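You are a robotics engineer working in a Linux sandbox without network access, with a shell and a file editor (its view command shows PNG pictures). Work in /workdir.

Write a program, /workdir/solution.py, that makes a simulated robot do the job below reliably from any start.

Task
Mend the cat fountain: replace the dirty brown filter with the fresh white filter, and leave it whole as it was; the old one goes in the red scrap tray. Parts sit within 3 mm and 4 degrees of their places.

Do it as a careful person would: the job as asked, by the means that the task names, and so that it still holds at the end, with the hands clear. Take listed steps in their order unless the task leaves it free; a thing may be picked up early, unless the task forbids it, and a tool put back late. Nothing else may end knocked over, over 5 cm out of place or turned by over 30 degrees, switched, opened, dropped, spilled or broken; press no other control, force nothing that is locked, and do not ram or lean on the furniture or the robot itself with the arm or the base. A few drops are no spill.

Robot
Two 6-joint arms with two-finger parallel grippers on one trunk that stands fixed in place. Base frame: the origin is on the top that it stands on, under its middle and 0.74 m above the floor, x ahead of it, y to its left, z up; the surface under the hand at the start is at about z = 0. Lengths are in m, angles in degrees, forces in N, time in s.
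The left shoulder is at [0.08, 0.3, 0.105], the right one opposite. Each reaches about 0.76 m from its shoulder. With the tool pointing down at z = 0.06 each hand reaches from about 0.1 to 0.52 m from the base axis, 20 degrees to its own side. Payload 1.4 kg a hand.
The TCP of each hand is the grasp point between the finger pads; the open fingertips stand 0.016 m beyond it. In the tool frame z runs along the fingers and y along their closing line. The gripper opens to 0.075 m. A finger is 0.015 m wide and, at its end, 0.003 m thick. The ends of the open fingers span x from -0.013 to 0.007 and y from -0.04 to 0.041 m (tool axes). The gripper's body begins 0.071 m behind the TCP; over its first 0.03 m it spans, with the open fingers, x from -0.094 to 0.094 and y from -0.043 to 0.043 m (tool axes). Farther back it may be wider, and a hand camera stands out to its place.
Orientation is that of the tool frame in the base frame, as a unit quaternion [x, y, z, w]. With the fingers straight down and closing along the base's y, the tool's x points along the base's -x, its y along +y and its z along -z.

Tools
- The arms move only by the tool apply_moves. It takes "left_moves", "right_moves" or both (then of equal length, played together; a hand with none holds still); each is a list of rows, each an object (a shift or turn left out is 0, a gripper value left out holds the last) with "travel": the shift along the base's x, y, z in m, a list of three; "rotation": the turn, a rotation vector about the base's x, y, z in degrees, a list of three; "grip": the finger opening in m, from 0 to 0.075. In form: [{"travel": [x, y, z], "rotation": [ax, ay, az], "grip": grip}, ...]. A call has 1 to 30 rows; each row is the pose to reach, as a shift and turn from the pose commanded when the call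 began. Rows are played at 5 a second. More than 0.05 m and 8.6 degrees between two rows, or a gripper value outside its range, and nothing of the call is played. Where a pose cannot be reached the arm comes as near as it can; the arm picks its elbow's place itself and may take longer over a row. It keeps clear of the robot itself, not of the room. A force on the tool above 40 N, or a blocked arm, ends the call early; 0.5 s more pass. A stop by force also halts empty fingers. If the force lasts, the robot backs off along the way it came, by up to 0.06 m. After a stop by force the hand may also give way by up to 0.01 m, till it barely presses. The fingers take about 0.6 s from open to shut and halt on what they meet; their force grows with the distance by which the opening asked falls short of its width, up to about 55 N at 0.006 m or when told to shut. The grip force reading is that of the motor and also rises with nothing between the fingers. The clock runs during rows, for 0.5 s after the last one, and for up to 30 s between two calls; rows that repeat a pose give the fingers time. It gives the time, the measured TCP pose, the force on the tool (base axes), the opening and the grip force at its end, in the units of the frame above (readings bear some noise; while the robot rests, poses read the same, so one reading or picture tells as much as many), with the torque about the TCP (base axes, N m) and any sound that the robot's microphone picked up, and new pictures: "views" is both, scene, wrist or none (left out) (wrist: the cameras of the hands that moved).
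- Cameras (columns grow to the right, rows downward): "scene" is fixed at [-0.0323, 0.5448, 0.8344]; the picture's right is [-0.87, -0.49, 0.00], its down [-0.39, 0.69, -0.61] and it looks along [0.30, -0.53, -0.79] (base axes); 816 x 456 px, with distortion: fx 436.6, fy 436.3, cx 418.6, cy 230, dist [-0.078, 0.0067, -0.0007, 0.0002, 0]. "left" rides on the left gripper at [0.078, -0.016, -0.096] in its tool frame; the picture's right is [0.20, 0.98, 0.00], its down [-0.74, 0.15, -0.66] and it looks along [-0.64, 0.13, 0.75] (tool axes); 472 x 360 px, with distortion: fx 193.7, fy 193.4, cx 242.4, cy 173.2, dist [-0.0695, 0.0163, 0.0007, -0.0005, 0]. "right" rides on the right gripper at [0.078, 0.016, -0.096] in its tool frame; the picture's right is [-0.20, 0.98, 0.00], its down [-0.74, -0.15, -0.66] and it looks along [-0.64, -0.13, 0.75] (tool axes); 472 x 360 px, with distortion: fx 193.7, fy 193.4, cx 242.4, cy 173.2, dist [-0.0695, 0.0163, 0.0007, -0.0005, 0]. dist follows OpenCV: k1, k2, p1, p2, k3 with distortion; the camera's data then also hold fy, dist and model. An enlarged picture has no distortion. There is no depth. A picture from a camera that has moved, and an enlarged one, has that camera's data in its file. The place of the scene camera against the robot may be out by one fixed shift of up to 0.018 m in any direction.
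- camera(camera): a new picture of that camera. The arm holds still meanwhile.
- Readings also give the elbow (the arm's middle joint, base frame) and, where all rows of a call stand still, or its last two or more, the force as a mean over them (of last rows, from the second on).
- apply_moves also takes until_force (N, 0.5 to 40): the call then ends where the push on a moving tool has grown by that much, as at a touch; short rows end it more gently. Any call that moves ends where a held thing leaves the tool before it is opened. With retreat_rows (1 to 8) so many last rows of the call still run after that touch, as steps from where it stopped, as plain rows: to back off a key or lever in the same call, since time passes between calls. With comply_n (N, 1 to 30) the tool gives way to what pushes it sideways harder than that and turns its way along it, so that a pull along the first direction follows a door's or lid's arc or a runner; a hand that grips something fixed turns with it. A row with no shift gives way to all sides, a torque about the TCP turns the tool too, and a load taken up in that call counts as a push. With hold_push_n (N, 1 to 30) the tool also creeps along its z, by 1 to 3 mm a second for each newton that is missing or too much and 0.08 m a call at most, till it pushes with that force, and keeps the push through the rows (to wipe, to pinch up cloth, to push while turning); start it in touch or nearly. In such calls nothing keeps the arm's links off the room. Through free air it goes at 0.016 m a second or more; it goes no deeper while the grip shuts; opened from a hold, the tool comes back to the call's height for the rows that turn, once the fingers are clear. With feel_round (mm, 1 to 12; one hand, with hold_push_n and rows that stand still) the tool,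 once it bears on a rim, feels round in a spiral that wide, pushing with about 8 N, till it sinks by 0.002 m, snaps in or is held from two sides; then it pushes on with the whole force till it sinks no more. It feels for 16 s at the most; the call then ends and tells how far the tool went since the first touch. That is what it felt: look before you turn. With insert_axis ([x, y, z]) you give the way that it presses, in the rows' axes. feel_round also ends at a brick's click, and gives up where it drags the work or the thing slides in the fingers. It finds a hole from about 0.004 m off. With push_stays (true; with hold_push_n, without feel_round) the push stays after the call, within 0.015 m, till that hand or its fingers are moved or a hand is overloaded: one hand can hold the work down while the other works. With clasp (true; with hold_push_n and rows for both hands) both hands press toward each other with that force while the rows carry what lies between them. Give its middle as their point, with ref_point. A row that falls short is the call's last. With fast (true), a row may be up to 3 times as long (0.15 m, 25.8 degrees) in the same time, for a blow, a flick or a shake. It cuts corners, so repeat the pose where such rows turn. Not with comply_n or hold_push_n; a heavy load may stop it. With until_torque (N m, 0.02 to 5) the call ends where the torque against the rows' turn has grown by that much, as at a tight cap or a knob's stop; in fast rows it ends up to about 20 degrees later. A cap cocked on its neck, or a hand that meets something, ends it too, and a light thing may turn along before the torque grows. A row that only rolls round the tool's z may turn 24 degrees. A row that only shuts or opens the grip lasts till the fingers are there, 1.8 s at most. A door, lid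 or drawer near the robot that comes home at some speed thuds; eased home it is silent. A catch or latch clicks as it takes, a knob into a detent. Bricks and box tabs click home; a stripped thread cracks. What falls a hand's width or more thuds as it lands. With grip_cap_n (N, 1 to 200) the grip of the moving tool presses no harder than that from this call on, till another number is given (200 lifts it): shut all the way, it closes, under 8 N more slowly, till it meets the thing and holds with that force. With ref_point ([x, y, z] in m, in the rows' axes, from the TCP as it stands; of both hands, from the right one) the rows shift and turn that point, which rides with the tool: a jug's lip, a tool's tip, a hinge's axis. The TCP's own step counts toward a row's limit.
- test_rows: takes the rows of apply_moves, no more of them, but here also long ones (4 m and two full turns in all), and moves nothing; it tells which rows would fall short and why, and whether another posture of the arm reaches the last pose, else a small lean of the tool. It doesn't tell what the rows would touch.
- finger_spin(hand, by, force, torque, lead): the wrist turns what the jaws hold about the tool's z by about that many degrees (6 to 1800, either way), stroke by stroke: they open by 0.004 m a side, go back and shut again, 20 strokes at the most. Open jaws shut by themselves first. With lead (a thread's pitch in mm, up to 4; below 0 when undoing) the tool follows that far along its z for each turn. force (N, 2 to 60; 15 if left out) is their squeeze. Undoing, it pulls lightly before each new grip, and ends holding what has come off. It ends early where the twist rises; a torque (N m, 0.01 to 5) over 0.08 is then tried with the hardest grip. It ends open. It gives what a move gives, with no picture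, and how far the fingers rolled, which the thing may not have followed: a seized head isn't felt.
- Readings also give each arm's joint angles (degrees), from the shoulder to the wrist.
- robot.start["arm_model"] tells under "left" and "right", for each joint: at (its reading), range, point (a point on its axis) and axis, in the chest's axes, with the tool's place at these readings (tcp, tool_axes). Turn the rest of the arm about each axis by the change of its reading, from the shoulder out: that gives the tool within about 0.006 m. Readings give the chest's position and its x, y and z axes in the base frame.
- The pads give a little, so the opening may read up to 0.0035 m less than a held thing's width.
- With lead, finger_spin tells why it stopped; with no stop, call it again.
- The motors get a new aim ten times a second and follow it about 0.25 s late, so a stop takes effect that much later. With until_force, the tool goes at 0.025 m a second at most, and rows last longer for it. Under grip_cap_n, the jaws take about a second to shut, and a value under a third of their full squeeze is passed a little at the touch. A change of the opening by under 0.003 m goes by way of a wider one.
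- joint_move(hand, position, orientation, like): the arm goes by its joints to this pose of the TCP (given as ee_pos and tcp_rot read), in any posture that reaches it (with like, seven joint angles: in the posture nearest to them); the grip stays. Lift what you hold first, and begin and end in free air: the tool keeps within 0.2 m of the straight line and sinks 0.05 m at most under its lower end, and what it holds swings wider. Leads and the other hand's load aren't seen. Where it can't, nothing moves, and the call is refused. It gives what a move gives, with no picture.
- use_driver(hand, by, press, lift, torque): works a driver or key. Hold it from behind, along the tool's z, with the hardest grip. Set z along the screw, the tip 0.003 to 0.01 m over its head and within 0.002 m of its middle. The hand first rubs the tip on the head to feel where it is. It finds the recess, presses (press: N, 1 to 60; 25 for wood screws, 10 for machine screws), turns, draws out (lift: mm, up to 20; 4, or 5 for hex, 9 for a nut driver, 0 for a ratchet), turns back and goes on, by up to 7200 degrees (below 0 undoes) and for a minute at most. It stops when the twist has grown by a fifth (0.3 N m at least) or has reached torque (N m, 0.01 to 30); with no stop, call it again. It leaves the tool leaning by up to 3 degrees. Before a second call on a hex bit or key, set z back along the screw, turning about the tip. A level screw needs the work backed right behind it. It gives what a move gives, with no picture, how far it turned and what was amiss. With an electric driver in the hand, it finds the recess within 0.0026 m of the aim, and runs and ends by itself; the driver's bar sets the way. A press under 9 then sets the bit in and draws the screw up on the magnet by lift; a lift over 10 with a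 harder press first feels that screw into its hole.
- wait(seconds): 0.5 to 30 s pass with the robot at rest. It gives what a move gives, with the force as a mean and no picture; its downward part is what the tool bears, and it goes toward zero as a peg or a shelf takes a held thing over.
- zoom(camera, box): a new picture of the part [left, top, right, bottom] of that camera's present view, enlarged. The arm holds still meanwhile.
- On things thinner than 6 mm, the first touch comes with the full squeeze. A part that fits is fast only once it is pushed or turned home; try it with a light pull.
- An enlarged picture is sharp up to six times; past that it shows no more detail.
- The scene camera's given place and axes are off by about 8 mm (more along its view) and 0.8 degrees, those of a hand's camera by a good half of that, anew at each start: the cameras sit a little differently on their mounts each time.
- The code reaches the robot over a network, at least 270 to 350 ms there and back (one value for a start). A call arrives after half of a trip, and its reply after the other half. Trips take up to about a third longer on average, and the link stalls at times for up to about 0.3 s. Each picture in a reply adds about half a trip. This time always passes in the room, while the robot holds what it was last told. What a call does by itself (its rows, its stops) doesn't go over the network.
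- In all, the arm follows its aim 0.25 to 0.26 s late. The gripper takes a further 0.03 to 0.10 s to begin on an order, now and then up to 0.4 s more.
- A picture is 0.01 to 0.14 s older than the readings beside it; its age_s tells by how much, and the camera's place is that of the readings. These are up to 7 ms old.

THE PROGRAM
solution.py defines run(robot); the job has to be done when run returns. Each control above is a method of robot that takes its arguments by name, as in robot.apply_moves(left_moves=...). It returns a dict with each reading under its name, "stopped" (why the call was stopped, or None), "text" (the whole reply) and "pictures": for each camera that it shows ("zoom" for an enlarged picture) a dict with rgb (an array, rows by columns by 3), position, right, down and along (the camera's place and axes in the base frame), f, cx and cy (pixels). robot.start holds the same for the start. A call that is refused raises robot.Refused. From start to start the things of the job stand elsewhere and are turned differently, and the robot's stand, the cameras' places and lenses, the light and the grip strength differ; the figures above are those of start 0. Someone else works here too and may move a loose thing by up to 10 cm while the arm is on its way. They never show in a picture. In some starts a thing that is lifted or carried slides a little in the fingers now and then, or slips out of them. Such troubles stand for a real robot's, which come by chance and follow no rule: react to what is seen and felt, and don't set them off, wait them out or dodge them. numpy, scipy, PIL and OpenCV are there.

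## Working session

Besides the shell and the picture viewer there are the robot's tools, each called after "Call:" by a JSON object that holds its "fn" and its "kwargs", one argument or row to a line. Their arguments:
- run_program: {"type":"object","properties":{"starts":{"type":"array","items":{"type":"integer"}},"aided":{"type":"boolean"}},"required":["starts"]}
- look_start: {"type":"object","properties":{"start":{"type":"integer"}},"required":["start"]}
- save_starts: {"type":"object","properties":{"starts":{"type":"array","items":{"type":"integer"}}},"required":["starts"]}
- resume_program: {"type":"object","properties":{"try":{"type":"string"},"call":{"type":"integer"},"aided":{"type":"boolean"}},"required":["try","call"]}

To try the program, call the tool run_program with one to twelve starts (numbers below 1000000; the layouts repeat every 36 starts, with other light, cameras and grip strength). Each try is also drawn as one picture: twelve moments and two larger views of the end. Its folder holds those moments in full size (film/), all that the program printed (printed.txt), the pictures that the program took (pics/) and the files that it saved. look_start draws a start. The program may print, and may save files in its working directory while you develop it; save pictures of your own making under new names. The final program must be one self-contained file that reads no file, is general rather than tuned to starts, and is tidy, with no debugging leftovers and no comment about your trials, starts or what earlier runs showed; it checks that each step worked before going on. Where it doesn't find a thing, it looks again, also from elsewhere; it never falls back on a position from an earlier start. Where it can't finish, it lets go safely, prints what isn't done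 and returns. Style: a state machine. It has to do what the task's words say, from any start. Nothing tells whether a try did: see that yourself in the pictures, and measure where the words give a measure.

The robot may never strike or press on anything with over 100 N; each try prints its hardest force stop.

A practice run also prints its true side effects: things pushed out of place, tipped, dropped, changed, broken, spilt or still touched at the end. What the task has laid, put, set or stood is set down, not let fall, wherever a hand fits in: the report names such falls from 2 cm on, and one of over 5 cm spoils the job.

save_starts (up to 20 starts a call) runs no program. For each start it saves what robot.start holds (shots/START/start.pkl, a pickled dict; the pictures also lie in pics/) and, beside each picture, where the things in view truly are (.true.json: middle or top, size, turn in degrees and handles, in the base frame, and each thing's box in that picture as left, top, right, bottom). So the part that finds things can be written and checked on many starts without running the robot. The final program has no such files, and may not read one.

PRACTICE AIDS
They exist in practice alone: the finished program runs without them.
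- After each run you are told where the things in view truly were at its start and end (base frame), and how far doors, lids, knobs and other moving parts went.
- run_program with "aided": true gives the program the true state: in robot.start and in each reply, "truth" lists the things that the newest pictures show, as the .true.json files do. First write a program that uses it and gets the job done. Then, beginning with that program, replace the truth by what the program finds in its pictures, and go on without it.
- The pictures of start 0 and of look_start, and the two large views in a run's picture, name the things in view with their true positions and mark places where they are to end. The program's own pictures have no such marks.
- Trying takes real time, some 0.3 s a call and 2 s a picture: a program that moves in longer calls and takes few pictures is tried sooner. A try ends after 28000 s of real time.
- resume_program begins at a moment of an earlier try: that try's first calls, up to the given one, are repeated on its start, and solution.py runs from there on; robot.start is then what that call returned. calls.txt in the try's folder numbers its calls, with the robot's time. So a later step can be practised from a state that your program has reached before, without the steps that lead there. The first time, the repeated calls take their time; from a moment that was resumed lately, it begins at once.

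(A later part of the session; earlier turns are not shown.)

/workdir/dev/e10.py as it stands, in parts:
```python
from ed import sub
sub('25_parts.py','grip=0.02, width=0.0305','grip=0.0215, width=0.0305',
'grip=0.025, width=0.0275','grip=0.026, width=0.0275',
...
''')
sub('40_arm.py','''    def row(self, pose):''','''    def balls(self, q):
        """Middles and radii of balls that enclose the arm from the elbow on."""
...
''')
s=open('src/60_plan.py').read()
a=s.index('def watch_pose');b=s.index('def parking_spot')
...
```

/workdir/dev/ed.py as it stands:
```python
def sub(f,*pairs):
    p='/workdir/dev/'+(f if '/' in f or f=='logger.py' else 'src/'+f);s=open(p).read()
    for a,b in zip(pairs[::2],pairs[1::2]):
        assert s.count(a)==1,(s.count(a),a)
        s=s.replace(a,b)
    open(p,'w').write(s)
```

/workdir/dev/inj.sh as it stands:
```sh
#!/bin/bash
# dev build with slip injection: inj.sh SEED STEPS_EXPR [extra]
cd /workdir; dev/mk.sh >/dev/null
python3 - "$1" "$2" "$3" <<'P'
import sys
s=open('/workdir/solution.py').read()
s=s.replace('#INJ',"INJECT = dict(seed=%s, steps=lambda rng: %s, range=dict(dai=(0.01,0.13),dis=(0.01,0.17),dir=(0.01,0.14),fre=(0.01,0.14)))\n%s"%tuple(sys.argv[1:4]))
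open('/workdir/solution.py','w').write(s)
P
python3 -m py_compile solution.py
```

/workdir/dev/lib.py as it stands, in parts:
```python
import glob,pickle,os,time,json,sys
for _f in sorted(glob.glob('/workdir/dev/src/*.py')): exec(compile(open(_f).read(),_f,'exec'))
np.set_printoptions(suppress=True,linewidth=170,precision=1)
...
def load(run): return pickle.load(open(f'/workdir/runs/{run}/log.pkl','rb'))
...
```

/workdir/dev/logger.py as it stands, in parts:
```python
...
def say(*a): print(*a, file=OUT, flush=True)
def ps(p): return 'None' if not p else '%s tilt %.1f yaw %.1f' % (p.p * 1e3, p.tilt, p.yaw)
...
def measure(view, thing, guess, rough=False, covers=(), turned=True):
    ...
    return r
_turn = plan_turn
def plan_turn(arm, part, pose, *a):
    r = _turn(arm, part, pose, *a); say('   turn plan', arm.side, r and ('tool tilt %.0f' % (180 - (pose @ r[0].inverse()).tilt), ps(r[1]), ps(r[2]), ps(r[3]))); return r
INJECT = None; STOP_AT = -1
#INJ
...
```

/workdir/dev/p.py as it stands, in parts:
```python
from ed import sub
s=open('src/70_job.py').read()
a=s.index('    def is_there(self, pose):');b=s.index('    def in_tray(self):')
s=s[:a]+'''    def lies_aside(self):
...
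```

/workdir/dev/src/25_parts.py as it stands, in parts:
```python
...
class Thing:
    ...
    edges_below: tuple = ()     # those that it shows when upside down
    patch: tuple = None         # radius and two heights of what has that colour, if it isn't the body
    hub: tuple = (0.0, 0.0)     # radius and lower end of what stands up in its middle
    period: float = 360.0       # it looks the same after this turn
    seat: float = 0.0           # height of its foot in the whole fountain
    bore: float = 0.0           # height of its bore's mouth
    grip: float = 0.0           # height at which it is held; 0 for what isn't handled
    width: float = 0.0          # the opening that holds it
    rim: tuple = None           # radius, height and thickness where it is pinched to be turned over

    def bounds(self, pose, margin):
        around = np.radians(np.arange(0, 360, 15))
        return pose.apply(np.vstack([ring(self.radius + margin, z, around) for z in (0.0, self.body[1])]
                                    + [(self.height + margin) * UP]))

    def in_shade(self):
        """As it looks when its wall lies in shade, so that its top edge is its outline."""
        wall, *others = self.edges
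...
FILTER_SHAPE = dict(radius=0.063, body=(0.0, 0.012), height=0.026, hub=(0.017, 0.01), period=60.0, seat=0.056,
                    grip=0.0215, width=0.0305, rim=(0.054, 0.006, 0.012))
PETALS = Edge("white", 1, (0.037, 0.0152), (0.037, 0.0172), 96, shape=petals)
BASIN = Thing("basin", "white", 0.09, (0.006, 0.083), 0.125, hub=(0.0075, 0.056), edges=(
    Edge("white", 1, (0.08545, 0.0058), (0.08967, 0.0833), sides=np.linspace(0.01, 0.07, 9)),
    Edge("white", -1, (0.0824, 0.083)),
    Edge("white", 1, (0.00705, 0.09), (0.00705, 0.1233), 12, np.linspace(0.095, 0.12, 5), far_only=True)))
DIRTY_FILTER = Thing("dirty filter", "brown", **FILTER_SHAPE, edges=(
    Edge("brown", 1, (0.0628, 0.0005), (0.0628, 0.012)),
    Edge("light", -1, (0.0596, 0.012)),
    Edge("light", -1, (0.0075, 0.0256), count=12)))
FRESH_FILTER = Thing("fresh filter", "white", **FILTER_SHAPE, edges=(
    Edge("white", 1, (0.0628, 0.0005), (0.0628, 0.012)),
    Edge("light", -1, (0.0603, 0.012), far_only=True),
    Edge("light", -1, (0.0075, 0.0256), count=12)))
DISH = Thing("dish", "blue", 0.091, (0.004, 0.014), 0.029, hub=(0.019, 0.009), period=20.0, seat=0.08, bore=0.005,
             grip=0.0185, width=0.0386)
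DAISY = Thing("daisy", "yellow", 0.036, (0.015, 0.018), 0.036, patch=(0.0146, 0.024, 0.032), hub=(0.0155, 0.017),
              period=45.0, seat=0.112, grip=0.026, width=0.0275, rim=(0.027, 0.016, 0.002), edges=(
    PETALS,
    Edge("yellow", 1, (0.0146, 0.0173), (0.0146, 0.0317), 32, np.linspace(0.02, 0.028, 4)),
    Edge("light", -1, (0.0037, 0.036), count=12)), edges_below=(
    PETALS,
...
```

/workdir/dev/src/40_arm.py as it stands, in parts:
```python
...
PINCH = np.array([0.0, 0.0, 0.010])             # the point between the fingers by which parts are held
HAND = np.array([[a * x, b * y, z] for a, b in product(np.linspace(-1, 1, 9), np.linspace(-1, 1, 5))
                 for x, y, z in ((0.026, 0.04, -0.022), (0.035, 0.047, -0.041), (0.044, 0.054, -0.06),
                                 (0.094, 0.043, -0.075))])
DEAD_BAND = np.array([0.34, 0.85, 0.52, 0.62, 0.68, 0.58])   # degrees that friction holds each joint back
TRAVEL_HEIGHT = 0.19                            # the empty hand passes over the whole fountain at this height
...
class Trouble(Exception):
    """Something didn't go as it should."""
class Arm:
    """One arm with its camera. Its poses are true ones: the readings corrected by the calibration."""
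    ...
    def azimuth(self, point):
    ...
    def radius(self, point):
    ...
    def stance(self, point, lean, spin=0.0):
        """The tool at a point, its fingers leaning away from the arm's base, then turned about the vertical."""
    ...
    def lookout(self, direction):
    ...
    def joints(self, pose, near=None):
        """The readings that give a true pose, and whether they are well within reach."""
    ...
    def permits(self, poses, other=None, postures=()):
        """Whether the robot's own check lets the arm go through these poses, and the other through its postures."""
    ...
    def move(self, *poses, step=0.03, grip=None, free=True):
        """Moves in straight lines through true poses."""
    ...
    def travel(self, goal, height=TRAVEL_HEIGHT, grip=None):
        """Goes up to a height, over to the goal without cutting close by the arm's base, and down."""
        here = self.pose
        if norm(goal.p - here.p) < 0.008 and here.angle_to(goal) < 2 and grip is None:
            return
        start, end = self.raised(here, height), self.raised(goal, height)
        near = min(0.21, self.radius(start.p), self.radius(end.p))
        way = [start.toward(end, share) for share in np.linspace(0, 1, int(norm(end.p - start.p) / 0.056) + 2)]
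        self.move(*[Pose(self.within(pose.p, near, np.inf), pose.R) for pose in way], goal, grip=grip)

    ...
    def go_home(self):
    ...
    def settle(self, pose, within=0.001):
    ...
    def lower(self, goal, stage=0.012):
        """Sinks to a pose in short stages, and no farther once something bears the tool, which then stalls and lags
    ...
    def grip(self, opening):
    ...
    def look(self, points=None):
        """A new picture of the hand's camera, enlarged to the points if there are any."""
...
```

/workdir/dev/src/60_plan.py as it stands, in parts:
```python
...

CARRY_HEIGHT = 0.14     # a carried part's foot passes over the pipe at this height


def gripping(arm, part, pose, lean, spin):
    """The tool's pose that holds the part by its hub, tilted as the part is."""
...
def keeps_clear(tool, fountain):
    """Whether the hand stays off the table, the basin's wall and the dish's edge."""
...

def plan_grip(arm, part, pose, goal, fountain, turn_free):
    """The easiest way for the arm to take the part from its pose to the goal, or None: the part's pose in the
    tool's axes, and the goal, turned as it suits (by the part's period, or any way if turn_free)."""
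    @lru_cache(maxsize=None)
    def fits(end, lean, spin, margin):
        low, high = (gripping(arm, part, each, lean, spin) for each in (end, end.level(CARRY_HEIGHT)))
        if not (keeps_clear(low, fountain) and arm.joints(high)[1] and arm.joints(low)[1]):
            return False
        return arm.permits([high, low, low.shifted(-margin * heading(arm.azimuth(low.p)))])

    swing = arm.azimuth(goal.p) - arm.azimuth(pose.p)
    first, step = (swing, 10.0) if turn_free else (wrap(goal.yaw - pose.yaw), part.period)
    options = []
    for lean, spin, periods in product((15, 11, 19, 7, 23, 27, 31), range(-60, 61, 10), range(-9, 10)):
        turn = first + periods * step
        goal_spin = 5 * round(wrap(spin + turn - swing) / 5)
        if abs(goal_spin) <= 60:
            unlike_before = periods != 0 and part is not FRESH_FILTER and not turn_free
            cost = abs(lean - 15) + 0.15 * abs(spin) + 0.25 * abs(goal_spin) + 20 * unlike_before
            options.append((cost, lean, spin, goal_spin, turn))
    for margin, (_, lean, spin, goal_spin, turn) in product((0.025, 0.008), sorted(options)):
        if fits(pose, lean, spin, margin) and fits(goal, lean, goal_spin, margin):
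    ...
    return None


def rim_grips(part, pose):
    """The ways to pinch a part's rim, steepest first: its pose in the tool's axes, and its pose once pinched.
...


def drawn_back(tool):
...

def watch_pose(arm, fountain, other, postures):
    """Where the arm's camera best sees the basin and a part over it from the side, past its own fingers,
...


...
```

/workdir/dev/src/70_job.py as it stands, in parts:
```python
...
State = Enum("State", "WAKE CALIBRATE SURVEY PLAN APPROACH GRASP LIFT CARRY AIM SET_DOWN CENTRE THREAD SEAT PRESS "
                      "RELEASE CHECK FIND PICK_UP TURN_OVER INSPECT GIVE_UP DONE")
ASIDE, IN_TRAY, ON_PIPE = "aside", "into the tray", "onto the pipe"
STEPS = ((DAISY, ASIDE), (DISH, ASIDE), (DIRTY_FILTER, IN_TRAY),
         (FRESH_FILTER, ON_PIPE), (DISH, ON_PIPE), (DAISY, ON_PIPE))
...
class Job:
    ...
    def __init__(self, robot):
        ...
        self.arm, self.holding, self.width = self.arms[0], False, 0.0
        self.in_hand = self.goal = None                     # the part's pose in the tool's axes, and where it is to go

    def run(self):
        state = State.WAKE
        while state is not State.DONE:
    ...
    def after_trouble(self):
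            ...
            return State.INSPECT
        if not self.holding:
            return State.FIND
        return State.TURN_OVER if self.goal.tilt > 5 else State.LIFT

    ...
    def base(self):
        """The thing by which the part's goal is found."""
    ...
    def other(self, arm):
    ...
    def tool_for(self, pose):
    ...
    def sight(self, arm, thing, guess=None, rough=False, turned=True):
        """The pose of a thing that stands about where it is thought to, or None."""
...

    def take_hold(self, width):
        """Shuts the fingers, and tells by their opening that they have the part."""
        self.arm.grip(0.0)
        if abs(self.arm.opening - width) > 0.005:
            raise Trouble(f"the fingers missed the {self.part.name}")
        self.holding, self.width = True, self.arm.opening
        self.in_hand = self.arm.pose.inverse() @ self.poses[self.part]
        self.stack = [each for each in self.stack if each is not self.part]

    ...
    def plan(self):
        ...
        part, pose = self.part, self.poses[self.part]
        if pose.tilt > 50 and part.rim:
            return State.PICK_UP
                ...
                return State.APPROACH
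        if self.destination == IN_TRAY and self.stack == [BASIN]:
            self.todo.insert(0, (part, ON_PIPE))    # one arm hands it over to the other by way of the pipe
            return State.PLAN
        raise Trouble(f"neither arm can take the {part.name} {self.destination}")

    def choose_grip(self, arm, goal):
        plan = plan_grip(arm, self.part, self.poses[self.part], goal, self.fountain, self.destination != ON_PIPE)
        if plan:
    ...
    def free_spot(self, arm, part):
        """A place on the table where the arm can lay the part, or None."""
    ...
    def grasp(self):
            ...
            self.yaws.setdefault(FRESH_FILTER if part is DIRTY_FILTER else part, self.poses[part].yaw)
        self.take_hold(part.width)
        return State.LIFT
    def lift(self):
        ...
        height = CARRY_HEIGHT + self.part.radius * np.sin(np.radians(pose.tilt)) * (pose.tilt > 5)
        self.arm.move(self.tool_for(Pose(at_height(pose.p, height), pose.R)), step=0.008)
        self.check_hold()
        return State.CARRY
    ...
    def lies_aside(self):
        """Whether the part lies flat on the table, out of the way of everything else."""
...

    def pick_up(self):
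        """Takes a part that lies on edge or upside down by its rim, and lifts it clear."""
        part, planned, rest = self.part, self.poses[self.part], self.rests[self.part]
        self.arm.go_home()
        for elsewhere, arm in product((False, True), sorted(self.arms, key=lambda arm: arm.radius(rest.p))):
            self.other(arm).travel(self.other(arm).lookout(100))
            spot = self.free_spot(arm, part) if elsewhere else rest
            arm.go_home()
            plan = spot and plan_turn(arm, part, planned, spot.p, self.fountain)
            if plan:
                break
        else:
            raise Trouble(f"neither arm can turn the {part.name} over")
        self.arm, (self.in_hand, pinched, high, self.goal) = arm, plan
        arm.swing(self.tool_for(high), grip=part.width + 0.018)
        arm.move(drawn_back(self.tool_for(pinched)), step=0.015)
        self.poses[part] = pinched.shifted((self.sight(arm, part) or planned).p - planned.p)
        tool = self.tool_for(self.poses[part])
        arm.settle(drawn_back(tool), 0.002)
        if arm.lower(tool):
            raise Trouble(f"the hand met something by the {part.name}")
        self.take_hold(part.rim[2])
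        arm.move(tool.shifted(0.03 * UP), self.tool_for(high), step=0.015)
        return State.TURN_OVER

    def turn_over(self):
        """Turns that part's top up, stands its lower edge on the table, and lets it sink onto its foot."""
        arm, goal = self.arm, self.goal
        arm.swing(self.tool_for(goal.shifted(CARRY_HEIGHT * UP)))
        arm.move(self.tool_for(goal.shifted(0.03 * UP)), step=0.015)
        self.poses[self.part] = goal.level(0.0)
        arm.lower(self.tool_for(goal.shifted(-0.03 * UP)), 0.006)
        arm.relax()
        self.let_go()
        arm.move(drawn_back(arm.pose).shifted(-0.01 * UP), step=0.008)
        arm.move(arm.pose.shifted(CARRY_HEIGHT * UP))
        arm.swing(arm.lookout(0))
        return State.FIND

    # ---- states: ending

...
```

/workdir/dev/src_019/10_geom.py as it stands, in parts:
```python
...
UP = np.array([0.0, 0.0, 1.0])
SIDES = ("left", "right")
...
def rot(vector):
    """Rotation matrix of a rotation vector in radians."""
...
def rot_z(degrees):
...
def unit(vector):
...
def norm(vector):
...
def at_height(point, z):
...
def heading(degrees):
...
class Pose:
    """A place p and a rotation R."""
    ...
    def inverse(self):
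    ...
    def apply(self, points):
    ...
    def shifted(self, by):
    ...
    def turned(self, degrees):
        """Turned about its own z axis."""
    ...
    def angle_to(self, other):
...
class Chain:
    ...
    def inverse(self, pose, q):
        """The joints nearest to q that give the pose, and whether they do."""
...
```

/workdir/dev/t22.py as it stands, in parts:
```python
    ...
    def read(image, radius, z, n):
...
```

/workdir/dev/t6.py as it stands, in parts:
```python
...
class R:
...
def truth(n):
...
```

```bash
cd /workdir/dev; cp -r src src_023; python3 - <<'E'
import re
from ed import sub
def cut(f,a,b,new):
    p='/workdir/dev/src/'+f;s=open(p).read();i=s.index(a);j=s.index(b,i);open(p,'w').write(s[:i]+new+s[j:])
cut('40_arm.py','HAND = ','DEAD_BAND','''HAND = np.array([[x, y, z]                      # points of the hand; its fingers flare on the side away from the camera
                 for far, near, z in ((-0.04, 0.015, -0.01), (-0.062, 0.02, -0.03), (-0.092, 0.025, -0.05),
                                      (-0.094, 0.094, -0.08))
                 for x, y in product(np.linspace(far, near, 9), np.linspace(-0.044, 0.044, 5))])
''')
sub('40_arm.py','''        here = self.pose
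        if norm(goal''','''        if self.pose.tilt < 115:
            self.swing(self.lookout(0))
        here = self.pose
        if norm(goal''')
sub('25_parts.py','''    rim: tuple = None           # radius, height and thickness where it is pinched to be turned over
''','',''', rim=(0.054, 0.006, 0.012))''',')',''' rim=(0.027, 0.016, 0.002),''','')
cut('60_plan.py','def rim_grips','def watch_pose','''def drawn_back(tool, by=0.04):
    return tool @ Pose(-by * UP)


def spare_grips(part):
    """The part's poses in the tool's axes when the daisy is held by its stem or a filter by its rim, and that width."""
    if part is DAISY:
        pinches, width = [Pose(0.005 * UP, rot([0.0, -np.radians(lean), 0.0])) for lean in (15, 25, 35, 45)], 0.021
    else:
        pinches, width = [Pose([0.054, 0.0, 0.006], rot([0.0, -np.pi / 2, 0.0])).turned(a) for a in (90, -90)], 0.012
    tools = (Pose(np.zeros(3), rot_z(turn)) @ pinch @ Pose(-PINCH) for pinch in pinches for turn in range(0, 360, 15))
    return [tool.inverse() for tool in tools], width


def plan_pick_up(arm, part, pose, fountain):
    """How the arm takes a part that lies on edge or upside down, or None: the part's pose in the tool's axes,
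    and its pose when lifted."""
    def fits(each):
        tool = each @ in_hand.inverse()
        return keeps_clear(tool, fountain) and arm.joints(tool)[1] and arm.joints(drawn_back(tool))[1]

    clear, easy = off_the_wall(part, pose, fountain), arm.stance(pose.p, 15)
    outward = np.cross(heading(arm.azimuth(pose.p)), UP)
    for in_hand in sorted(spare_grips(part)[0], key=lambda each: easy.angle_to(pose @ each.inverse())):
        if (pose @ in_hand.inverse()).tilt > 120 and fits(pose):
            tipped = (Pose(at_height(clear, 0.0), rot(angle * outward) @ pose.R) for angle in np.arange(0, 0.9, 0.1))
            highs = (each.shifted((CARRY_HEIGHT - part.bounds(each, 0.0)[:, 2].min()) * UP) for each in tipped)
            high = next(filter(fits, highs), None)
            if high and arm.permits([each @ in_hand.inverse() for each in (high, pose)]):
                return in_hand, high
    return None


def plan_meeting(giver, in_hand, taker, hold):
    """The part's pose in which one hand offers its hub to the other, and by how much the taker's hold
    (the part's pose in its tool's axes) is turned round the hub; or None."""
    middle, options = (giver.base + taker.base) / 2 + [0.24, 0.0, 0.3], []
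    for lean, spin, roll in product(range(45, 106, 15), range(-45, 46, 15), range(-90, 91, 30)):
        tool = giver.stance(middle, lean, spin).turned(roll)
        for turn in range(0, 360, 30):
            taking = (tool @ in_hand).turned(turn) @ hold.inverse()
            strains = giver.stance(middle, 75).angle_to(tool), taker.stance(middle, 75).angle_to(taking)
            options.append((np.hypot(*strains), tool, taking, turn))
    for _, tool, taking, turn in sorted(options, key=lambda option: option[0])[:300]:
        gap = np.linalg.norm(tool.apply(HAND)[:, None] - taking.apply(HAND), axis=-1).min()
        path = [drawn_back(taking, 0.06), taking]
        if gap > 0.025 and giver.joints(tool)[1] and all(taker.joints(each)[1] for each in path):
            if taker.permits(path, giver, [giver.joints(tool)[0]] * 2):
                return tool @ in_hand, -turn
    return None


''')
sub('60_plan.py','''def plan_grip(arm, part, pose, goal, fountain, turn_free):
    """The easiest way for the arm to take the part from its pose to the goal, or None: the part's pose in the
    tool's axes, and the goal, turned as it suits (by the part's period, or any way if turn_free)."""''',
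'''def off_the_wall(part, pose, fountain):
    """The nearest place from which a part outside the basin can rise past its wall."""
    distance = norm((pose.p - fountain)[:2])
    lacking = np.clip(BASIN.radius + part.radius + 0.012 - distance, 0.0, 0.04) * (distance > BASIN.radius)
    return pose.p + lacking * at_height(pose.p - fountain, 0.0) / max(distance, BASIN.radius)


def plan_grip(arm, part, pose, goal, fountain, destination):
    """The easiest way for the arm to take the part from its pose to the goal, or None: the part's pose in the
    tool's axes, and the goal, turned as it suits (on the pipe by the part's period, elsewhere any way)."""''',
'''    swing = arm.azimuth(goal.p)''','''    turn_free, leans = destination != ON_PIPE, (15, 11, 19, 7, 23, 27, 31) + (37, 43) * (destination == ASIDE)
    swing = arm.azimuth(goal.p)''',
'''product((15, 11, 19, 7, 23, 27, 31), range(-60''','''product(leans, range(-60''',
'''passes over the pipe at this height
''','''passes over the pipe at this height
ASIDE, IN_TRAY, ON_PIPE = "aside", "into the tray", "onto the pipe"
''')
sub('70_job.py','''ASIDE, IN_TRAY, ON_PIPE = "aside", "into the tray", "onto the pipe"
''','','PICK_UP TURN_OVER INSPECT','PICK_UP HAND_OVER WITHDRAW INSPECT',
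'''and where it is to go
''','''and where it is to go
        self.meeting = self.next_hold = None                # for a hand-over: its pose there, and in the other tool
        self.resume = State.LIFT                            # where to go on after a trouble, with the part in hand
''',
'''        if not self.holding:
            return State.FIND
        return State.TURN_OVER if self.goal.tilt > 5 else State.LIFT''','''        return self.resume if self.holding else State.FIND''',
'''    def take_hold(self, width):
        """Shuts the fingers, and tells by their opening that they have the part."""
        self.arm.grip(0.0)
        if abs(self.arm.opening - width) > 0.005:
            raise Trouble(f"the fingers missed the {self.part.name}")
        self.holding, self.width = True, self.arm.opening
        self.in_hand = self.arm.pose.inverse() @ self.poses[self.part]
''','''    def take_hold(self, arm, width, resume):
        """Shuts the fingers, and tells by their opening that they have the part."""
        arm.grip(0.0)
        if abs(arm.opening - width) > 0.005:
            raise Trouble(f"the fingers missed the {self.part.name}")
        self.arm, self.holding, self.width, self.resume = arm, True, arm.opening, resume
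        self.in_hand = arm.pose.inverse() @ self.poses[self.part]
''',
'self.take_hold(part.width)','self.take_hold(arm, part.width, State.LIFT)',
'pose.tilt > 50 and part.rim:','pose.tilt > 50 and part is not DISH:',
'''        if self.destination == IN_TRAY and self.stack == [BASIN]:
            self.todo.insert(0, (part, ON_PIPE))    # one arm hands it over to the other by way of the pipe
            return State.PLAN
        raise Trouble(f"neither arm can take the {part.name} {self.destination}")
''','''        if self.destination != ASIDE and part not in self.stack and not self.lies_aside():
            self.todo.insert(0, (part, ASIDE))
        elif self.destination == IN_TRAY and self.stack == [BASIN]:
            self.todo.insert(0, (part, ON_PIPE))    # one arm passes it to the other by way of the pipe
        else:
            raise Trouble(f"neither arm can take the {part.name} {self.destination}")
        return State.PLAN
''',
'self.fountain, self.destination != ON_PIPE)','self.fountain, self.destination)',
'''        self.arm.move(self.tool_for(Pose(at_height(pose.p, height), pose.R)), step=0.008)
''','''        clear = off_the_wall(self.part, pose, self.fountain)
        way = (Pose(at_height(clear, z), pose.R) for z in (min(pose.p[2] + 0.03, height), height))
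        self.arm.move(*map(self.tool_for, way), step=0.008)
''')
cut('70_job.py','    def pick_up','    # ---- states: ending','''    def pick_up(self):
        """Takes a filter that stands on edge by its rim, or the upturned daisy by its stem, and lifts it clear."""
        part, planned, fountain = self.part, self.poses[self.part], self.fountain
        for arm in self.arms:
            arm.go_home()
        for arm in sorted(self.arms, key=lambda arm: arm.radius(planned.p)):
            taker, picking = self.other(arm), plan_pick_up(arm, part, planned, fountain)
            spot = picking and self.free_spot(taker, part)
            taker.go_home()
            laying = spot and plan_grip(taker, part, spot, spot, fountain, ASIDE)
            meeting = laying and plan_meeting(arm, picking[0], taker, laying[0])
            if meeting:
                break
        else:
            raise Trouble(f"the hands can't turn the {part.name} over")
        self.arm, (self.in_hand, high), (self.meeting, turn) = arm, picking, meeting
        self.next_hold, self.goal = (each.turned(turn) for each in laying)
        arm.swing(self.tool_for(high), grip=0.048)
        pose = planned
        for gap in (0.04, 0.02):
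            arm.move(drawn_back(self.tool_for(pose), gap), step=0.015)
            pose = planned.shifted((self.sight(arm, part, pose) or pose).p - planned.p)
        arm.settle(drawn_back(self.tool_for(pose), 0.02))
        if arm.lower(self.tool_for(pose)):
            raise Trouble(f"the hand met something by the {part.name}")
        self.poses[part] = pose
        self.take_hold(arm, spare_grips(part)[1], State.HAND_OVER)
        if self.destination != ASIDE:
            self.todo.insert(0, (part, ASIDE))
        arm.move(self.tool_for(Pose(at_height(high.p, pose.p[2] + 0.03), pose.R)), self.tool_for(high), step=0.015)
        return State.HAND_OVER

    def hand_over(self):
        """Turns that part's hub to the other hand, which centres on it by sight and takes it."""
        giver, taker, part = self.arm, self.other(self.arm), self.part
        taker.grip(part.width + 0.028)
        taker.go_home()
        giver.swing(self.tool_for(self.meeting))
        taker.swing(drawn_back(self.meeting @ self.next_hold.inverse(), 0.06))
        pose, turn = self.held_pose, 0.0
        for gap in (0.025, 0.0, 0.0):
            pose = measure(taker.look(part.bounds(pose, 0.03)), part, pose, rough=True)
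            if not pose:
                giver.grip(0.0)
                raise Trouble(f"the {taker.side} hand doesn't see the {part.name} in the other")
            turn = (self.meeting.inverse() @ pose).yaw
            taker.settle(drawn_back(pose.turned(-turn) @ self.next_hold.inverse(), gap))
        self.poses[part] = pose
        self.take_hold(taker, part.width, State.WITHDRAW)
        self.goal = self.rests[part] = self.goal.turned(turn)
        return State.WITHDRAW

    def withdraw(self):
        """The hand that gave the part lets go and leaves; the other turns it upright."""
        giver = self.other(self.arm)
        giver.grip(0.048)
        giver.move(drawn_back(giver.pose), step=0.01)
        for arm in (giver, self.arm):
            arm.swing(arm.lookout(0))
        self.resume = State.LIFT
        return State.LIFT

''')
sub('logger.py','''_turn = plan_turn
def plan_turn(arm, part, pose, *a):
    r = _turn(arm, part, pose, *a); say('   turn plan', arm.side, r and ('tool tilt %.0f' % (180 - (pose @ r[0].inverse()).tilt), ps(r[1]), ps(r[2]), ps(r[3]))); return r
''','''_turn = plan_pick_up; _meet = plan_meeting
def plan_pick_up(arm, part, pose, *a):
    r = _turn(arm, part, pose, *a); say('   pick plan', arm.side, r and ('tool tilt %.0f' % (180 - (pose @ r[0].inverse()).tilt), 'in hand %.0f' % r[0].tilt, ps(r[1]))); return r
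def plan_meeting(*a):
    r = _meet(*a); say('   meeting', r and (ps(r[0]), r[0].R[:, 2], r[1])); return r
''')
E
cat t6.py | head -20
cat > t35.py <<'E'
__name__='x';exec(open('/workdir/dev/t6.py').read())
st=pickle.load(open('/workdir/shots/0/start.pkl','rb'));arms=[Arm(R(st),s) for s in SIDES]
for part in (DAISY,FRESH_FILTER):
  for g in (0,1):
    giver,taker=arms[g],arms[1-g]
    for in_hand in spare_grips(part)[0][::24]:
      for lean in (15,31):
        P=Pose([0.3,0.3,0]);hold=gripping(taker,part,P,lean,0).inverse()@P
        t=time.time();r=plan_meeting(giver,in_hand,taker,hold)
        if not r: print(part.name,giver.side,'none');continue
        a,b=r[0]@in_hand.inverse(),r[0]@hold.turned(r[1]).inverse()
        print(part.name,giver.side,'%.0f'%in_hand.tilt,lean,r[0].R[:,2]*100,giver.joints(a)[0].round(),taker.joints(b)[0].round(),'gap %.3f'%np.linalg.norm(a.apply(HAND)[:,None]-b.apply(HAND),axis=-1).min(),'low %.2f'%min(a.apply(HAND)[:,2].min(),b.apply(HAND)[:,2].min()),'%.1fs'%(time.time()-t))
E
python3 t35.py
```

```text
exec(open('/workdir/dev/lib.py').read())
class R:
    def __init__(s,st): s.start=st
Arm.permits=lambda s,p: True
def truth(n):
    T={}
    for f in glob.glob(f'/workdir/shots/{n}/pics/*.true.json'):
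        j=json.load(open(f)); 
        for t in (j if isinstance(j,list) else j.get('things',j.get('truth',[]))): T[t['name']]=t
    return T
if __name__=='__main__':
  for n in range(36):
    if not os.path.exists(f'/workdir/shots/{n}/start.pkl'): continue
    st=pickle.load(open(f'/workdir/shots/{n}/start.pkl','rb'));T=truth(n)
    arms=[Arm(R(st),s) for s in SIDES]
    g=lambda k: np.array(T[k]['centre']) if k in T else None
    F=g('blue fountain dish');W=g('fresh white filter');Y=g('red scrap tray')
    out=[]
    for nm,p in (('F',F),('W',W),('T',Y)): out.append('%s %s r %.2f %.2f'%(nm,np.round(p[:2]*100).astype(int),*[a.radius(p) for a in arms]) if p is not None else nm+' ?')
    F0=at_height(F,0)Traceback (most recent call last):
  File "/workdir/dev/t35.py", line 9, in <module>
    t=time.time();r=plan_meeting(giver,in_hand,taker,hold)
                    ~~~~~~~~~~~~^^^^^^^^^^^^^^^^^^^^^^^^^^
  File "/workdir/dev/src/60_plan.py", line 104, in plan_meeting
    if taker.permits(path, giver, [giver.joints(tool)[0]] * 2):
       ~~~~~~~~~~~~~^^^^^^^^^^^^^^^^^^^^^^^^^^^^^^^^^^^^^^^^^^
TypeError: <lambda>() takes 2 positional arguments but 4 were given
```

```bash
cd /workdir/dev; sed -i 's/Arm.permits=lambda s,p: True/Arm.permits=lambda s,*p: True/' t6.py; python3 t35.py
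```

```text
daisy left 15 15 [-11.  -99.4   0. ] [ 26.  -3. 134. -79.  25.  35.] [ 22. -21. 143. -56.  37.  42.] gap 0.052 low 0.18 2.1s
daisy left 15 31 [  2.1 -99.9   3.3] [ 28. -11. 138. -61.  40.  49.] [ 25. -20. 149. -61.  50.  69.] gap 0.047 low 0.18 1.8s
daisy left 25 15 [-31.7 -94.1 -11.9] [ 25.   3. 130. -82.  24.  67.] [ 30. -25. 153. -67.  50.  10.] gap 0.049 low 0.17 1.5s
daisy left 25 31 [  3.8 -99.9   3. ] [ 32. -16. 144. -56.  57.  70.] [ 24. -18. 148. -65.  49.  69.] gap 0.042 low 0.19 2.2s
daisy left 35 15 [-36.1 -93.   -6.5] [ 27.  -5. 138. -67.  38.  80.] [ 31. -31. 151. -51.  59.  31.] gap 0.045 low 0.18 1.8s
daisy left 35 31 [-10.8 -99.2  -6.5] [ 32. -16. 144. -56.  57.  70.] [ 30. -20. 155. -71.  63.  67.] gap 0.038 low 0.18 2.3s
daisy left 45 15 [-48.9 -85.8 -15.8] [ 27.  -5. 138. -67.  38.  80.] [ 39. -31. 157. -62.  68.  -1.] gap 0.041 low 0.17 1.8s
daisy left 45 31 [-37.4 -90.9  18.3] [ 32. -11. 146. -63.  57. 100.] [ 35. -32. 152. -52.  65.  21.] gap 0.035 low 0.18 2.9s
daisy right 15 15 [-23.8  97.1   3.3] [ 25.   3. 130. -82.  24.  67.] [ 26. -28. 145. -47.  41.  14.] gap 0.053 low 0.18 1.7s
daisy right 15 31 [-23.8  97.1   3.3] [ 25.   3. 130. -82.  24.  67.] [ 32. -25. 156. -69.  65.  45.] gap 0.046 low 0.17 1.7s
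daisy right 25 15 [-31.7  94.1 -11.9] [ 25.   3. 130. -82.  24.  67.] [ 30. -26. 153. -66.  52.  17.] gap 0.049 low 0.18 2.1s
daisy right 25 31 [-22.2  97.5   3. ] [ 27.  -5. 138. -67.  38.  80.] [ 31. -22. 156. -73.  62.  45.] gap 0.044 low 0.17 2.6s
daisy right 35 15 [-36.1  93.   -6.5] [ 27.  -5. 138. -67.  38.  80.] [ 31. -30. 151. -55.  54.  11.] gap 0.045 low 0.18 2.6s
daisy right 35 31 [-10.8  99.2  -6.5] [ 32. -16. 144. -56.  57.  70.] [ 30. -24. 154. -62.  65.  72.] gap 0.038 low 0.19 2.1s
daisy right 45 15 [-48.9  85.8 -15.8] [ 27.  -5. 138. -67.  38.  80.] [ 39. -31. 157. -62.  70.   7.] gap 0.041 low 0.18 1.4s
daisy right 45 31 [-37.4  90.9  18.3] [ 32. -11. 146. -63.  57. 100.] [ 37. -33. 151. -48.  70.  27.] gap 0.036 low 0.18 2.3s
fresh filter left 90 15 [-59.5 -64.2  48.3] [ 46. -23. 115.  13.  85.  29.] [ 38. -30. 120.  14.  83.   6.] gap 0.026 low 0.22 1.3s
fresh filter left 90 31 [-59.5 -64.2  48.3] [ 46. -23. 115.  13.  85.  29.] [ 39. -38. 139. -13.  87.   8.] gap 0.028 low 0.19 1.4s
fresh filter left none
fresh filter left 90 31 [ 20.1 -45.8  86.6] [ 53. -21. 109.  33.  78. -97.] [28.  0. 76. 66. 63. 14.] gap 0.029 low 0.27 5.3s
fresh filter right none
fresh filter right 90 31 [20.1 45.8 86.6] [ 53. -21. 109.  33.  78. -97.] [25.  1. 78. 65. 50. -7.] gap 0.026 low 0.26 3.8s
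fresh filter right 90 15 [-67.6  54.1  50. ] [ 46. -29. 132. -13.  84.  30.] [ 44. -29. 114.  20.  96.   2.] gap 0.030 low 0.20 2.1s
fresh filter right 90 31 [-59.5  64.2  48.3] [ 46. -23. 115.  13.  85.  29.] [ 33. -37. 138. -13.  70. -11.] gap 0.026 low 0.19 1.7s
```

```bash
cd /workdir/dev; sed -i 's/if gap > 0.025 and giver/if gap > 0.016 and giver/' src/60_plan.py; python3 t35.py | grep filter; cat > t26.py <<'E'
__name__='x';exec(open('/workdir/dev/t6.py').read())
st=pickle.load(open('/workdir/shots/0/start.pkl','rb'));arms=[Arm(R(st),s) for s in SIDES]
rng=np.random.default_rng(0);C=Counter()
for n in range(36):
    if not os.path.exists(f'/workdir/shots/{n}/start.pkl'): continue
    T=truth(n);g=lambda k: at_height(T[k]['centre'],0) if k in T else None
    F=g('blue fountain dish');W=g('fresh white filter');Y=g('red scrap tray')
    if W is None or Y is None: continue
    out=[]
    for part,rest in ((FRESH_FILTER,W),(DIRTY_FILTER,Y),(DAISY,None),(DAISY,'up'))[int(sys.argv[1]):]:
        up=rest is not None and isinstance(rest,str)
        if part is DAISY:
            a=arms[n%2]; rest=a.base+rng.uniform(.24,.4)*heading(rng.uniform(10,80)*np.sign(a.base[1])); p=F+rng.uniform(.122,.18)*rot_z(rng.uniform(-25,25))@unit(rest-F); th=rng.choice([180,180,158]); az=rng.uniform(0,360)
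            pose=Pose(p+0.036*UP,Rotation.from_euler('ZYZ',[az,th,0],degrees=True).as_matrix())
            if up: th=180-th; pose=Pose(p,Rotation.from_euler('ZYZ',[az,th,0],degrees=True).as_matrix())
        else:
            az=np.degrees(np.arctan2(*(rest-F)[1::-1]))+rng.uniform(-25,25); th=rng.uniform(55,90); inside=rng.random()<0.15
            d=0.09+0.083/np.tan(np.radians(th))-0.063*np.cos(np.radians(th)) if not inside else 0.01
            pose=Pose(F+d*heading(az)+(0.056*inside+0.063*np.sin(np.radians(th)))*UP,Rotation.from_euler('ZYZ',[az+rng.uniform(-15,15),th,0],degrees=True).as_matrix())
        t=time.time()
        r=[plan_pick_up(a,part,pose,F) if not up else plan_grip(a,part,pose,Pose(a.base+.3*heading(40*np.sign(a.base[1]))),F,ASIDE) for a in arms];C[part.name,up,any(r)]+=1
        out.append('%s %3d d %.2f r %.2f %.2f %s'%(part.name[:3],th,norm((pose.p-F)[:2]),*[a.radius(pose.p) for a in arms],'/'.join('%d'%(180-(pose@x[0].inverse()).tilt) if x else '-' for x in r)))
    print(n,' | '.join(out),flush=True)
print(C)
E
python3 t26.py 0
```

```text
fresh filter left 90 15 [-59.5 -64.2  48.3] [ 46. -23. 115.  13.  85.  29.] [ 38. -30. 120.  14.  83.   6.] gap 0.026 low 0.22 2.1s
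fresh filter left 90 31 [-59.5 -64.2  48.3] [ 46. -23. 115.  13.  85.  29.] [ 39. -38. 139. -13.  87.   8.] gap 0.028 low 0.19 2.2s
fresh filter left none
fresh filter left 90 31 [ 20.1 -45.8  86.6] [ 53. -21. 109.  33.  78. -97.] [28.  0. 76. 66. 63. 14.] gap 0.029 low 0.27 7.8s
fresh filter right none
fresh filter right 90 31 [20.1 45.8 86.6] [ 53. -21. 109.  33.  78. -97.] [25.  1. 78. 65. 50. -7.] gap 0.026 low 0.26 6.2s
fresh filter right 90 15 [-59.5  64.2  48.3] [ 46. -23. 115.  13.  85.  29.] [ 38. -30. 120.  15.  77. -15.] gap 0.019 low 0.22 2.1s
fresh filter right 90 31 [-59.5  64.2  48.3] [ 46. -23. 115.  13.  85.  29.] [ 33. -37. 138. -13.  70. -11.] gap 0.026 low 0.19 2.1s
0 fre  64 d 0.01 r 0.43 0.33 25/50 | dir  86 d 0.09 r 0.33 0.39 -/15 | dai 180 d 0.17 r 0.32 0.49 14/14 | dai  22 d 0.17 r 0.31 0.49 35/30
1 fre  55 d 0.01 r 0.40 0.37 34/- | dir  76 d 0.10 r 0.32 0.46 -/20 | dai 158 d 0.16 r 0.53 0.30 45/36 | dai   0 d 0.14 r 0.51 0.29 -/27
2 fre  67 d 0.10 r 0.44 0.36 22/26 | dir  66 d 0.10 r 0.27 0.44 -/23 | dai 180 d 0.13 r 0.22 0.44 44/- | dai  22 d 0.14 r 0.34 0.49 -/-
3 fre  63 d 0.01 r 0.37 0.40 26/- | dir  58 d 0.11 r 0.34 0.51 34/31 | dai 180 d 0.18 r 0.51 0.29 25/15 | dai   0 d 0.18 r 0.52 0.30 37/14
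4 fre  89 d 0.09 r 0.45 0.27 -/15 | dir  72 d 0.10 r 0.27 0.41 -/17 | dai 180 d 0.16 r 0.20 0.45 14/14 | dai   0 d 0.12 r 0.24 0.41 43/-
5 fre  60 d 0.11 r 0.52 0.28 29/33 | dir  71 d 0.10 r 0.33 0.38 -/18 | dai 180 d 0.15 r 0.56 0.25 -/14 | dai  22 d 0.12 r 0.53 0.25 -/43
6 fre  72 d 0.10 r 0.50 0.26 17/22 | dir  57 d 0.11 r 0.30 0.38 -/32 | dai 180 d 0.14 r 0.32 0.43 44/- | dai  22 d 0.16 r 0.28 0.44 23/-
7 fre  65 d 0.10 r 0.48 0.27 24/28 | dir  88 d 0.09 r 0.30 0.40 15/30 | dai 180 d 0.13 r 0.48 0.20 -/45 | dai  22 d 0.17 r 0.52 0.17 -/35
8 fre  77 d 0.09 r 0.57 0.14 -/- | dir  59 d 0.11 r 0.39 0.25 -/30 | dai 158 d 0.15 r 0.34 0.30 12/- | dai  22 d 0.17 r 0.33 0.34 36/18
9 fre  66 d 0.10 r 0.52 0.30 23/28 | dir  78 d 0.09 r 0.33 0.38 -/18 | dai 180 d 0.14 r 0.51 0.20 -/35 | dai  22 d 0.17 r 0.58 0.23 -/36
10 fre  73 d 0.10 r 0.43 0.30 22/- | dir  74 d 0.01 r 0.36 0.40 -/21 | dai 180 d 0.14 r 0.31 0.53 44/- | dai  22 d 0.18 r 0.31 0.57 36/-
11 fre  61 d 0.11 r 0.47 0.34 28/40 | dir  58 d 0.11 r 0.29 0.46 -/31 | dai 180 d 0.17 r 0.52 0.27 24/14 | dai   0 d 0.16 r 0.49 0.22 30/14
12 fre  66 d 0.10 r 0.34 0.32 23/- | dir  82 d 0.01 r 0.24 0.43 -/- | dai 180 d 0.15 r 0.10 0.53 14/25 | dai   0 d 0.17 r 0.17 0.58 15/-
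13 fre  57 d 0.11 r 0.49 0.34 32/- | dir  89 d 0.09 r 0.34 0.48 15/30 | dai 180 d 0.13 r 0.50 0.32 -/44 | dai  22 d 0.14 r 0.47 0.29 -/43
14 fre  58 d 0.11 r 0.45 0.29 34/- | dir  84 d 0.01 r 0.34 0.36 30/- | dai 180 d 0.17 r 0.20 0.50 15/15 | dai  22 d 0.18 r 0.21 0.51 12/-
15 fre  65 d 0.10 r 0.49 0.28 24/- | dir  68 d 0.01 r 0.39 0.34 48/21 | dai 180 d 0.16 r 0.52 0.20 25/35 | dai  22 d 0.16 r 0.49 0.18 15/35
16 fre  83 d 0.09 r 0.53 0.33 -/16 | dir  67 d 0.10 r 0.35 0.41 -/27 | dai 180 d 0.16 r 0.38 0.51 14/25 | dai  22 d 0.15 r 0.31 0.46 22/-
18 fre  79 d 0.09 r 0.46 0.33 18/31 | dir  67 d 0.10 r 0.29 0.46 -/26 | dai 180 d 0.12 r 0.31 0.50 45/- | dai  22 d 0.15 r 0.36 0.54 -/-
19 fre  77 d 0.09 r 0.45 0.31 19/- | dir  75 d 0.10 r 0.33 0.47 33/21 | dai 158 d 0.16 r 0.53 0.34 -/26 | dai   0 d 0.14 r 0.46 0.24 -/23
20 fre  71 d 0.10 r 0.55 0.30 23/34 | dir  75 d 0.10 r 0.42 0.43 33/14 | dai 180 d 0.14 r 0.36 0.46 45/14 | dai  22 d 0.14 r 0.37 0.46 36/42
21 fre  61 d 0.10 r 0.43 0.28 28/- | dir  83 d 0.09 r 0.25 0.43 -/16 | dai 158 d 0.17 r 0.51 0.28 35/32 | dai  22 d 0.17 r 0.48 0.24 -/35
22 fre  62 d 0.10 r 0.37 0.31 27/- | dir  66 d 0.10 r 0.30 0.50 27/23 | dai 180 d 0.16 r 0.20 0.55 14/45 | dai  22 d 0.17 r 0.13 0.53 15/-
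23 fre  67 d 0.10 r 0.41 0.30 22/- | dir  60 d 0.11 r 0.24 0.47 -/29 | dai 180 d 0.13 r 0.44 0.26 -/45 | dai   0 d 0.16 r 0.47 0.24 31/15
24 fre  63 d 0.10 r 0.41 0.31 26/- | dir  89 d 0.09 r 0.27 0.47 15/- | dai 180 d 0.15 r 0.26 0.53 14/- | dai   0 d 0.14 r 0.21 0.51 23/-
25 fre  68 d 0.10 r 0.48 0.27 21/25 | dir  56 d 0.11 r 0.28 0.40 -/33 | dai 158 d 0.13 r 0.49 0.19 -/32 | dai   0 d 0.15 r 0.52 0.20 43/15
26 fre  83 d 0.09 r 0.41 0.36 16/16 | dir  67 d 0.10 r 0.26 0.50 -/22 | dai 180 d 0.16 r 0.20 0.55 14/25 | dai   0 d 0.14 r 0.25 0.54 27/-
27 fre  68 d 0.10 r 0.49 0.28 21/26 | dir  84 d 0.01 r 0.39 0.34 -/30 | dai 180 d 0.12 r 0.52 0.28 -/45 | dai   0 d 0.16 r 0.53 0.21 37/14
28 fre  63 d 0.10 r 0.39 0.32 26/- | dir  72 d 0.10 r 0.23 0.49 -/17 | dai 180 d 0.12 r 0.26 0.53 -/- | dai  22 d 0.15 r 0.15 0.51 24/-
29 fre  64 d 0.10 r 0.49 0.40 25/29 | dir  72 d 0.10 r 0.31 0.48 -/22 | dai 180 d 0.15 r 0.52 0.33 25/14 | dai  22 d 0.15 r 0.52 0.32 -/34
30 fre  65 d 0.10 r 0.42 0.32 24/- | dir  85 d 0.09 r 0.28 0.49 15/30 | dai 158 d 0.17 r 0.27 0.57 32/45 | dai   0 d 0.13 r 0.21 0.49 30/-
31 fre  71 d 0.10 r 0.27 0.51 -/- | dir  64 d 0.10 r 0.38 0.70 25/- | dai 180 d 0.16 r 0.40 0.47 14/25 | dai   0 d 0.16 r 0.33 0.44 14/19
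32 fre  87 d 0.09 r 0.24 0.52 15/30 | dir  81 d 0.09 r 0.26 0.63 17/- | dai 180 d 0.14 r 0.29 0.69 45/- | dai  22 d 0.16 r 0.31 0.72 -/-
33 fre  61 d 0.11 r 0.41 0.23 28/- | dir  69 d 0.10 r 0.29 0.44 24/20 | dai 180 d 0.13 r 0.47 0.29 -/45 | dai  22 d 0.17 r 0.47 0.18 12/36
34 fre  87 d 0.09 r 0.49 0.31 30/15 | dir  55 d 0.11 r 0.32 0.42 -/34 | dai 180 d 0.15 r 0.35 0.51 14/24 | dai  22 d 0.15 r 0.28 0.43 32/40
35 fre  61 d 0.10 r 0.44 0.29 28/- | dir  71 d 0.10 r 0.27 0.44 -/18 | dai 180 d 0.13 r 0.42 0.23 -/45 | dai   0 d 0.17 r 0.51 0.29 -/14
Counter({('dirty filter', False, True): 34, ('daisy', False, True): 34, ('fresh filter', False, True): 33, ('daisy', True, True): 32, ('daisy', True, False): 3, ('fresh filter', False, False): 2, ('dirty filter', False, False): 1, ('daisy', False, False): 1})
```

```bash
cd /workdir/dev; python3 - <<'E'
from ed import sub
sub('60_plan.py','''        for turn in range(0, 360, 30):
            taking''','''        for turn in range(0, 360, 30) if giver.joints(tool)[1] else ():
            taking''','''giver.stance(middle, 75).angle_to(tool), taker.stance(middle, 75)''','''giver.stance(middle, 70).angle_to(tool), taker.stance(middle, 60)''',
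'''option[0])[:300]:''','''option[0])[:500]:''','''gap > 0.016 and giver.joints(tool)[1] and all''','''gap > 0.016 and all''')
E
python3 t35.py | cut -c1-150 | awk 'NR%3==1 || /filter/'; ./inj.sh 5 "[6]" "INJECT['stop']=1; MOST_TROUBLES=4; INJECT['range'].update(dai=(0.095,0.2))"
```

```text
daisy left 15 15 [-11.  -99.4   0. ] [ 26.  -3. 134. -79.  25.  35.] [ 22. -21. 143. -56.  37.  42.] gap 0.052 low 0.18 2.7s
daisy left 25 31 [  3.8 -99.9   3. ] [ 32. -16. 144. -56.  57.  70.] [ 24. -18. 148. -65.  49.  69.] gap 0.042 low 0.19 2.4s
daisy left 45 15 [-48.9 -85.8 -15.8] [ 27.  -5. 138. -67.  38.  80.] [ 39. -31. 157. -62.  68.  -1.] gap 0.041 low 0.17 2.2s
daisy right 15 31 [-23.8  97.1   3.3] [ 25.   3. 130. -82.  24.  67.] [ 32. -25. 156. -69.  65.  45.] gap 0.046 low 0.17 3.5s
daisy right 35 15 [-36.1  93.   -6.5] [ 27.  -5. 138. -67.  38.  80.] [ 31. -30. 151. -55.  54.  11.] gap 0.045 low 0.18 2.2s
daisy right 45 31 [-37.4  90.9  18.3] [ 32. -11. 146. -63.  57. 100.] [ 37. -33. 151. -48.  70.  27.] gap 0.036 low 0.18 3.3s
fresh filter left 90 15 [-69.3 -57.7  43.3] [40. -9. 92. 40. 67. 16.] [ 47. -36. 129.   8.  96.  -3.] gap 0.019 low 0.20 2.8s
fresh filter left 90 31 [-59.5 -64.2  48.3] [ 46. -23. 115.  13.  85.  29.] [ 39. -38. 139. -13.  87.   8.] gap 0.028 low 0.19 2.1s
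fresh filter left none
fresh filter left 90 31 [ 20.1 -45.8  86.6] [ 53. -21. 109.  33.  78. -97.] [28.  0. 76. 66. 63. 14.] gap 0.029 low 0.27 6.8s
fresh filter right none
fresh filter right 90 31 [20.1 45.8 86.6] [ 53. -21. 109.  33.  78. -97.] [25.  1. 78. 65. 50. -7.] gap 0.026 low 0.26 4.5s
fresh filter right 90 15 [-59.5  64.2  48.3] [ 46. -23. 115.  13.  85.  29.] [ 38. -30. 120.  15.  77. -15.] gap 0.019 low 0.22 1.9s
fresh filter right 90 31 [-59.5  64.2  48.3] [ 46. -23. 115.  13.  85.  29.] [ 33. -37. 138. -13.  70. -11.] gap 0.026 low 0.19 1.8s
```

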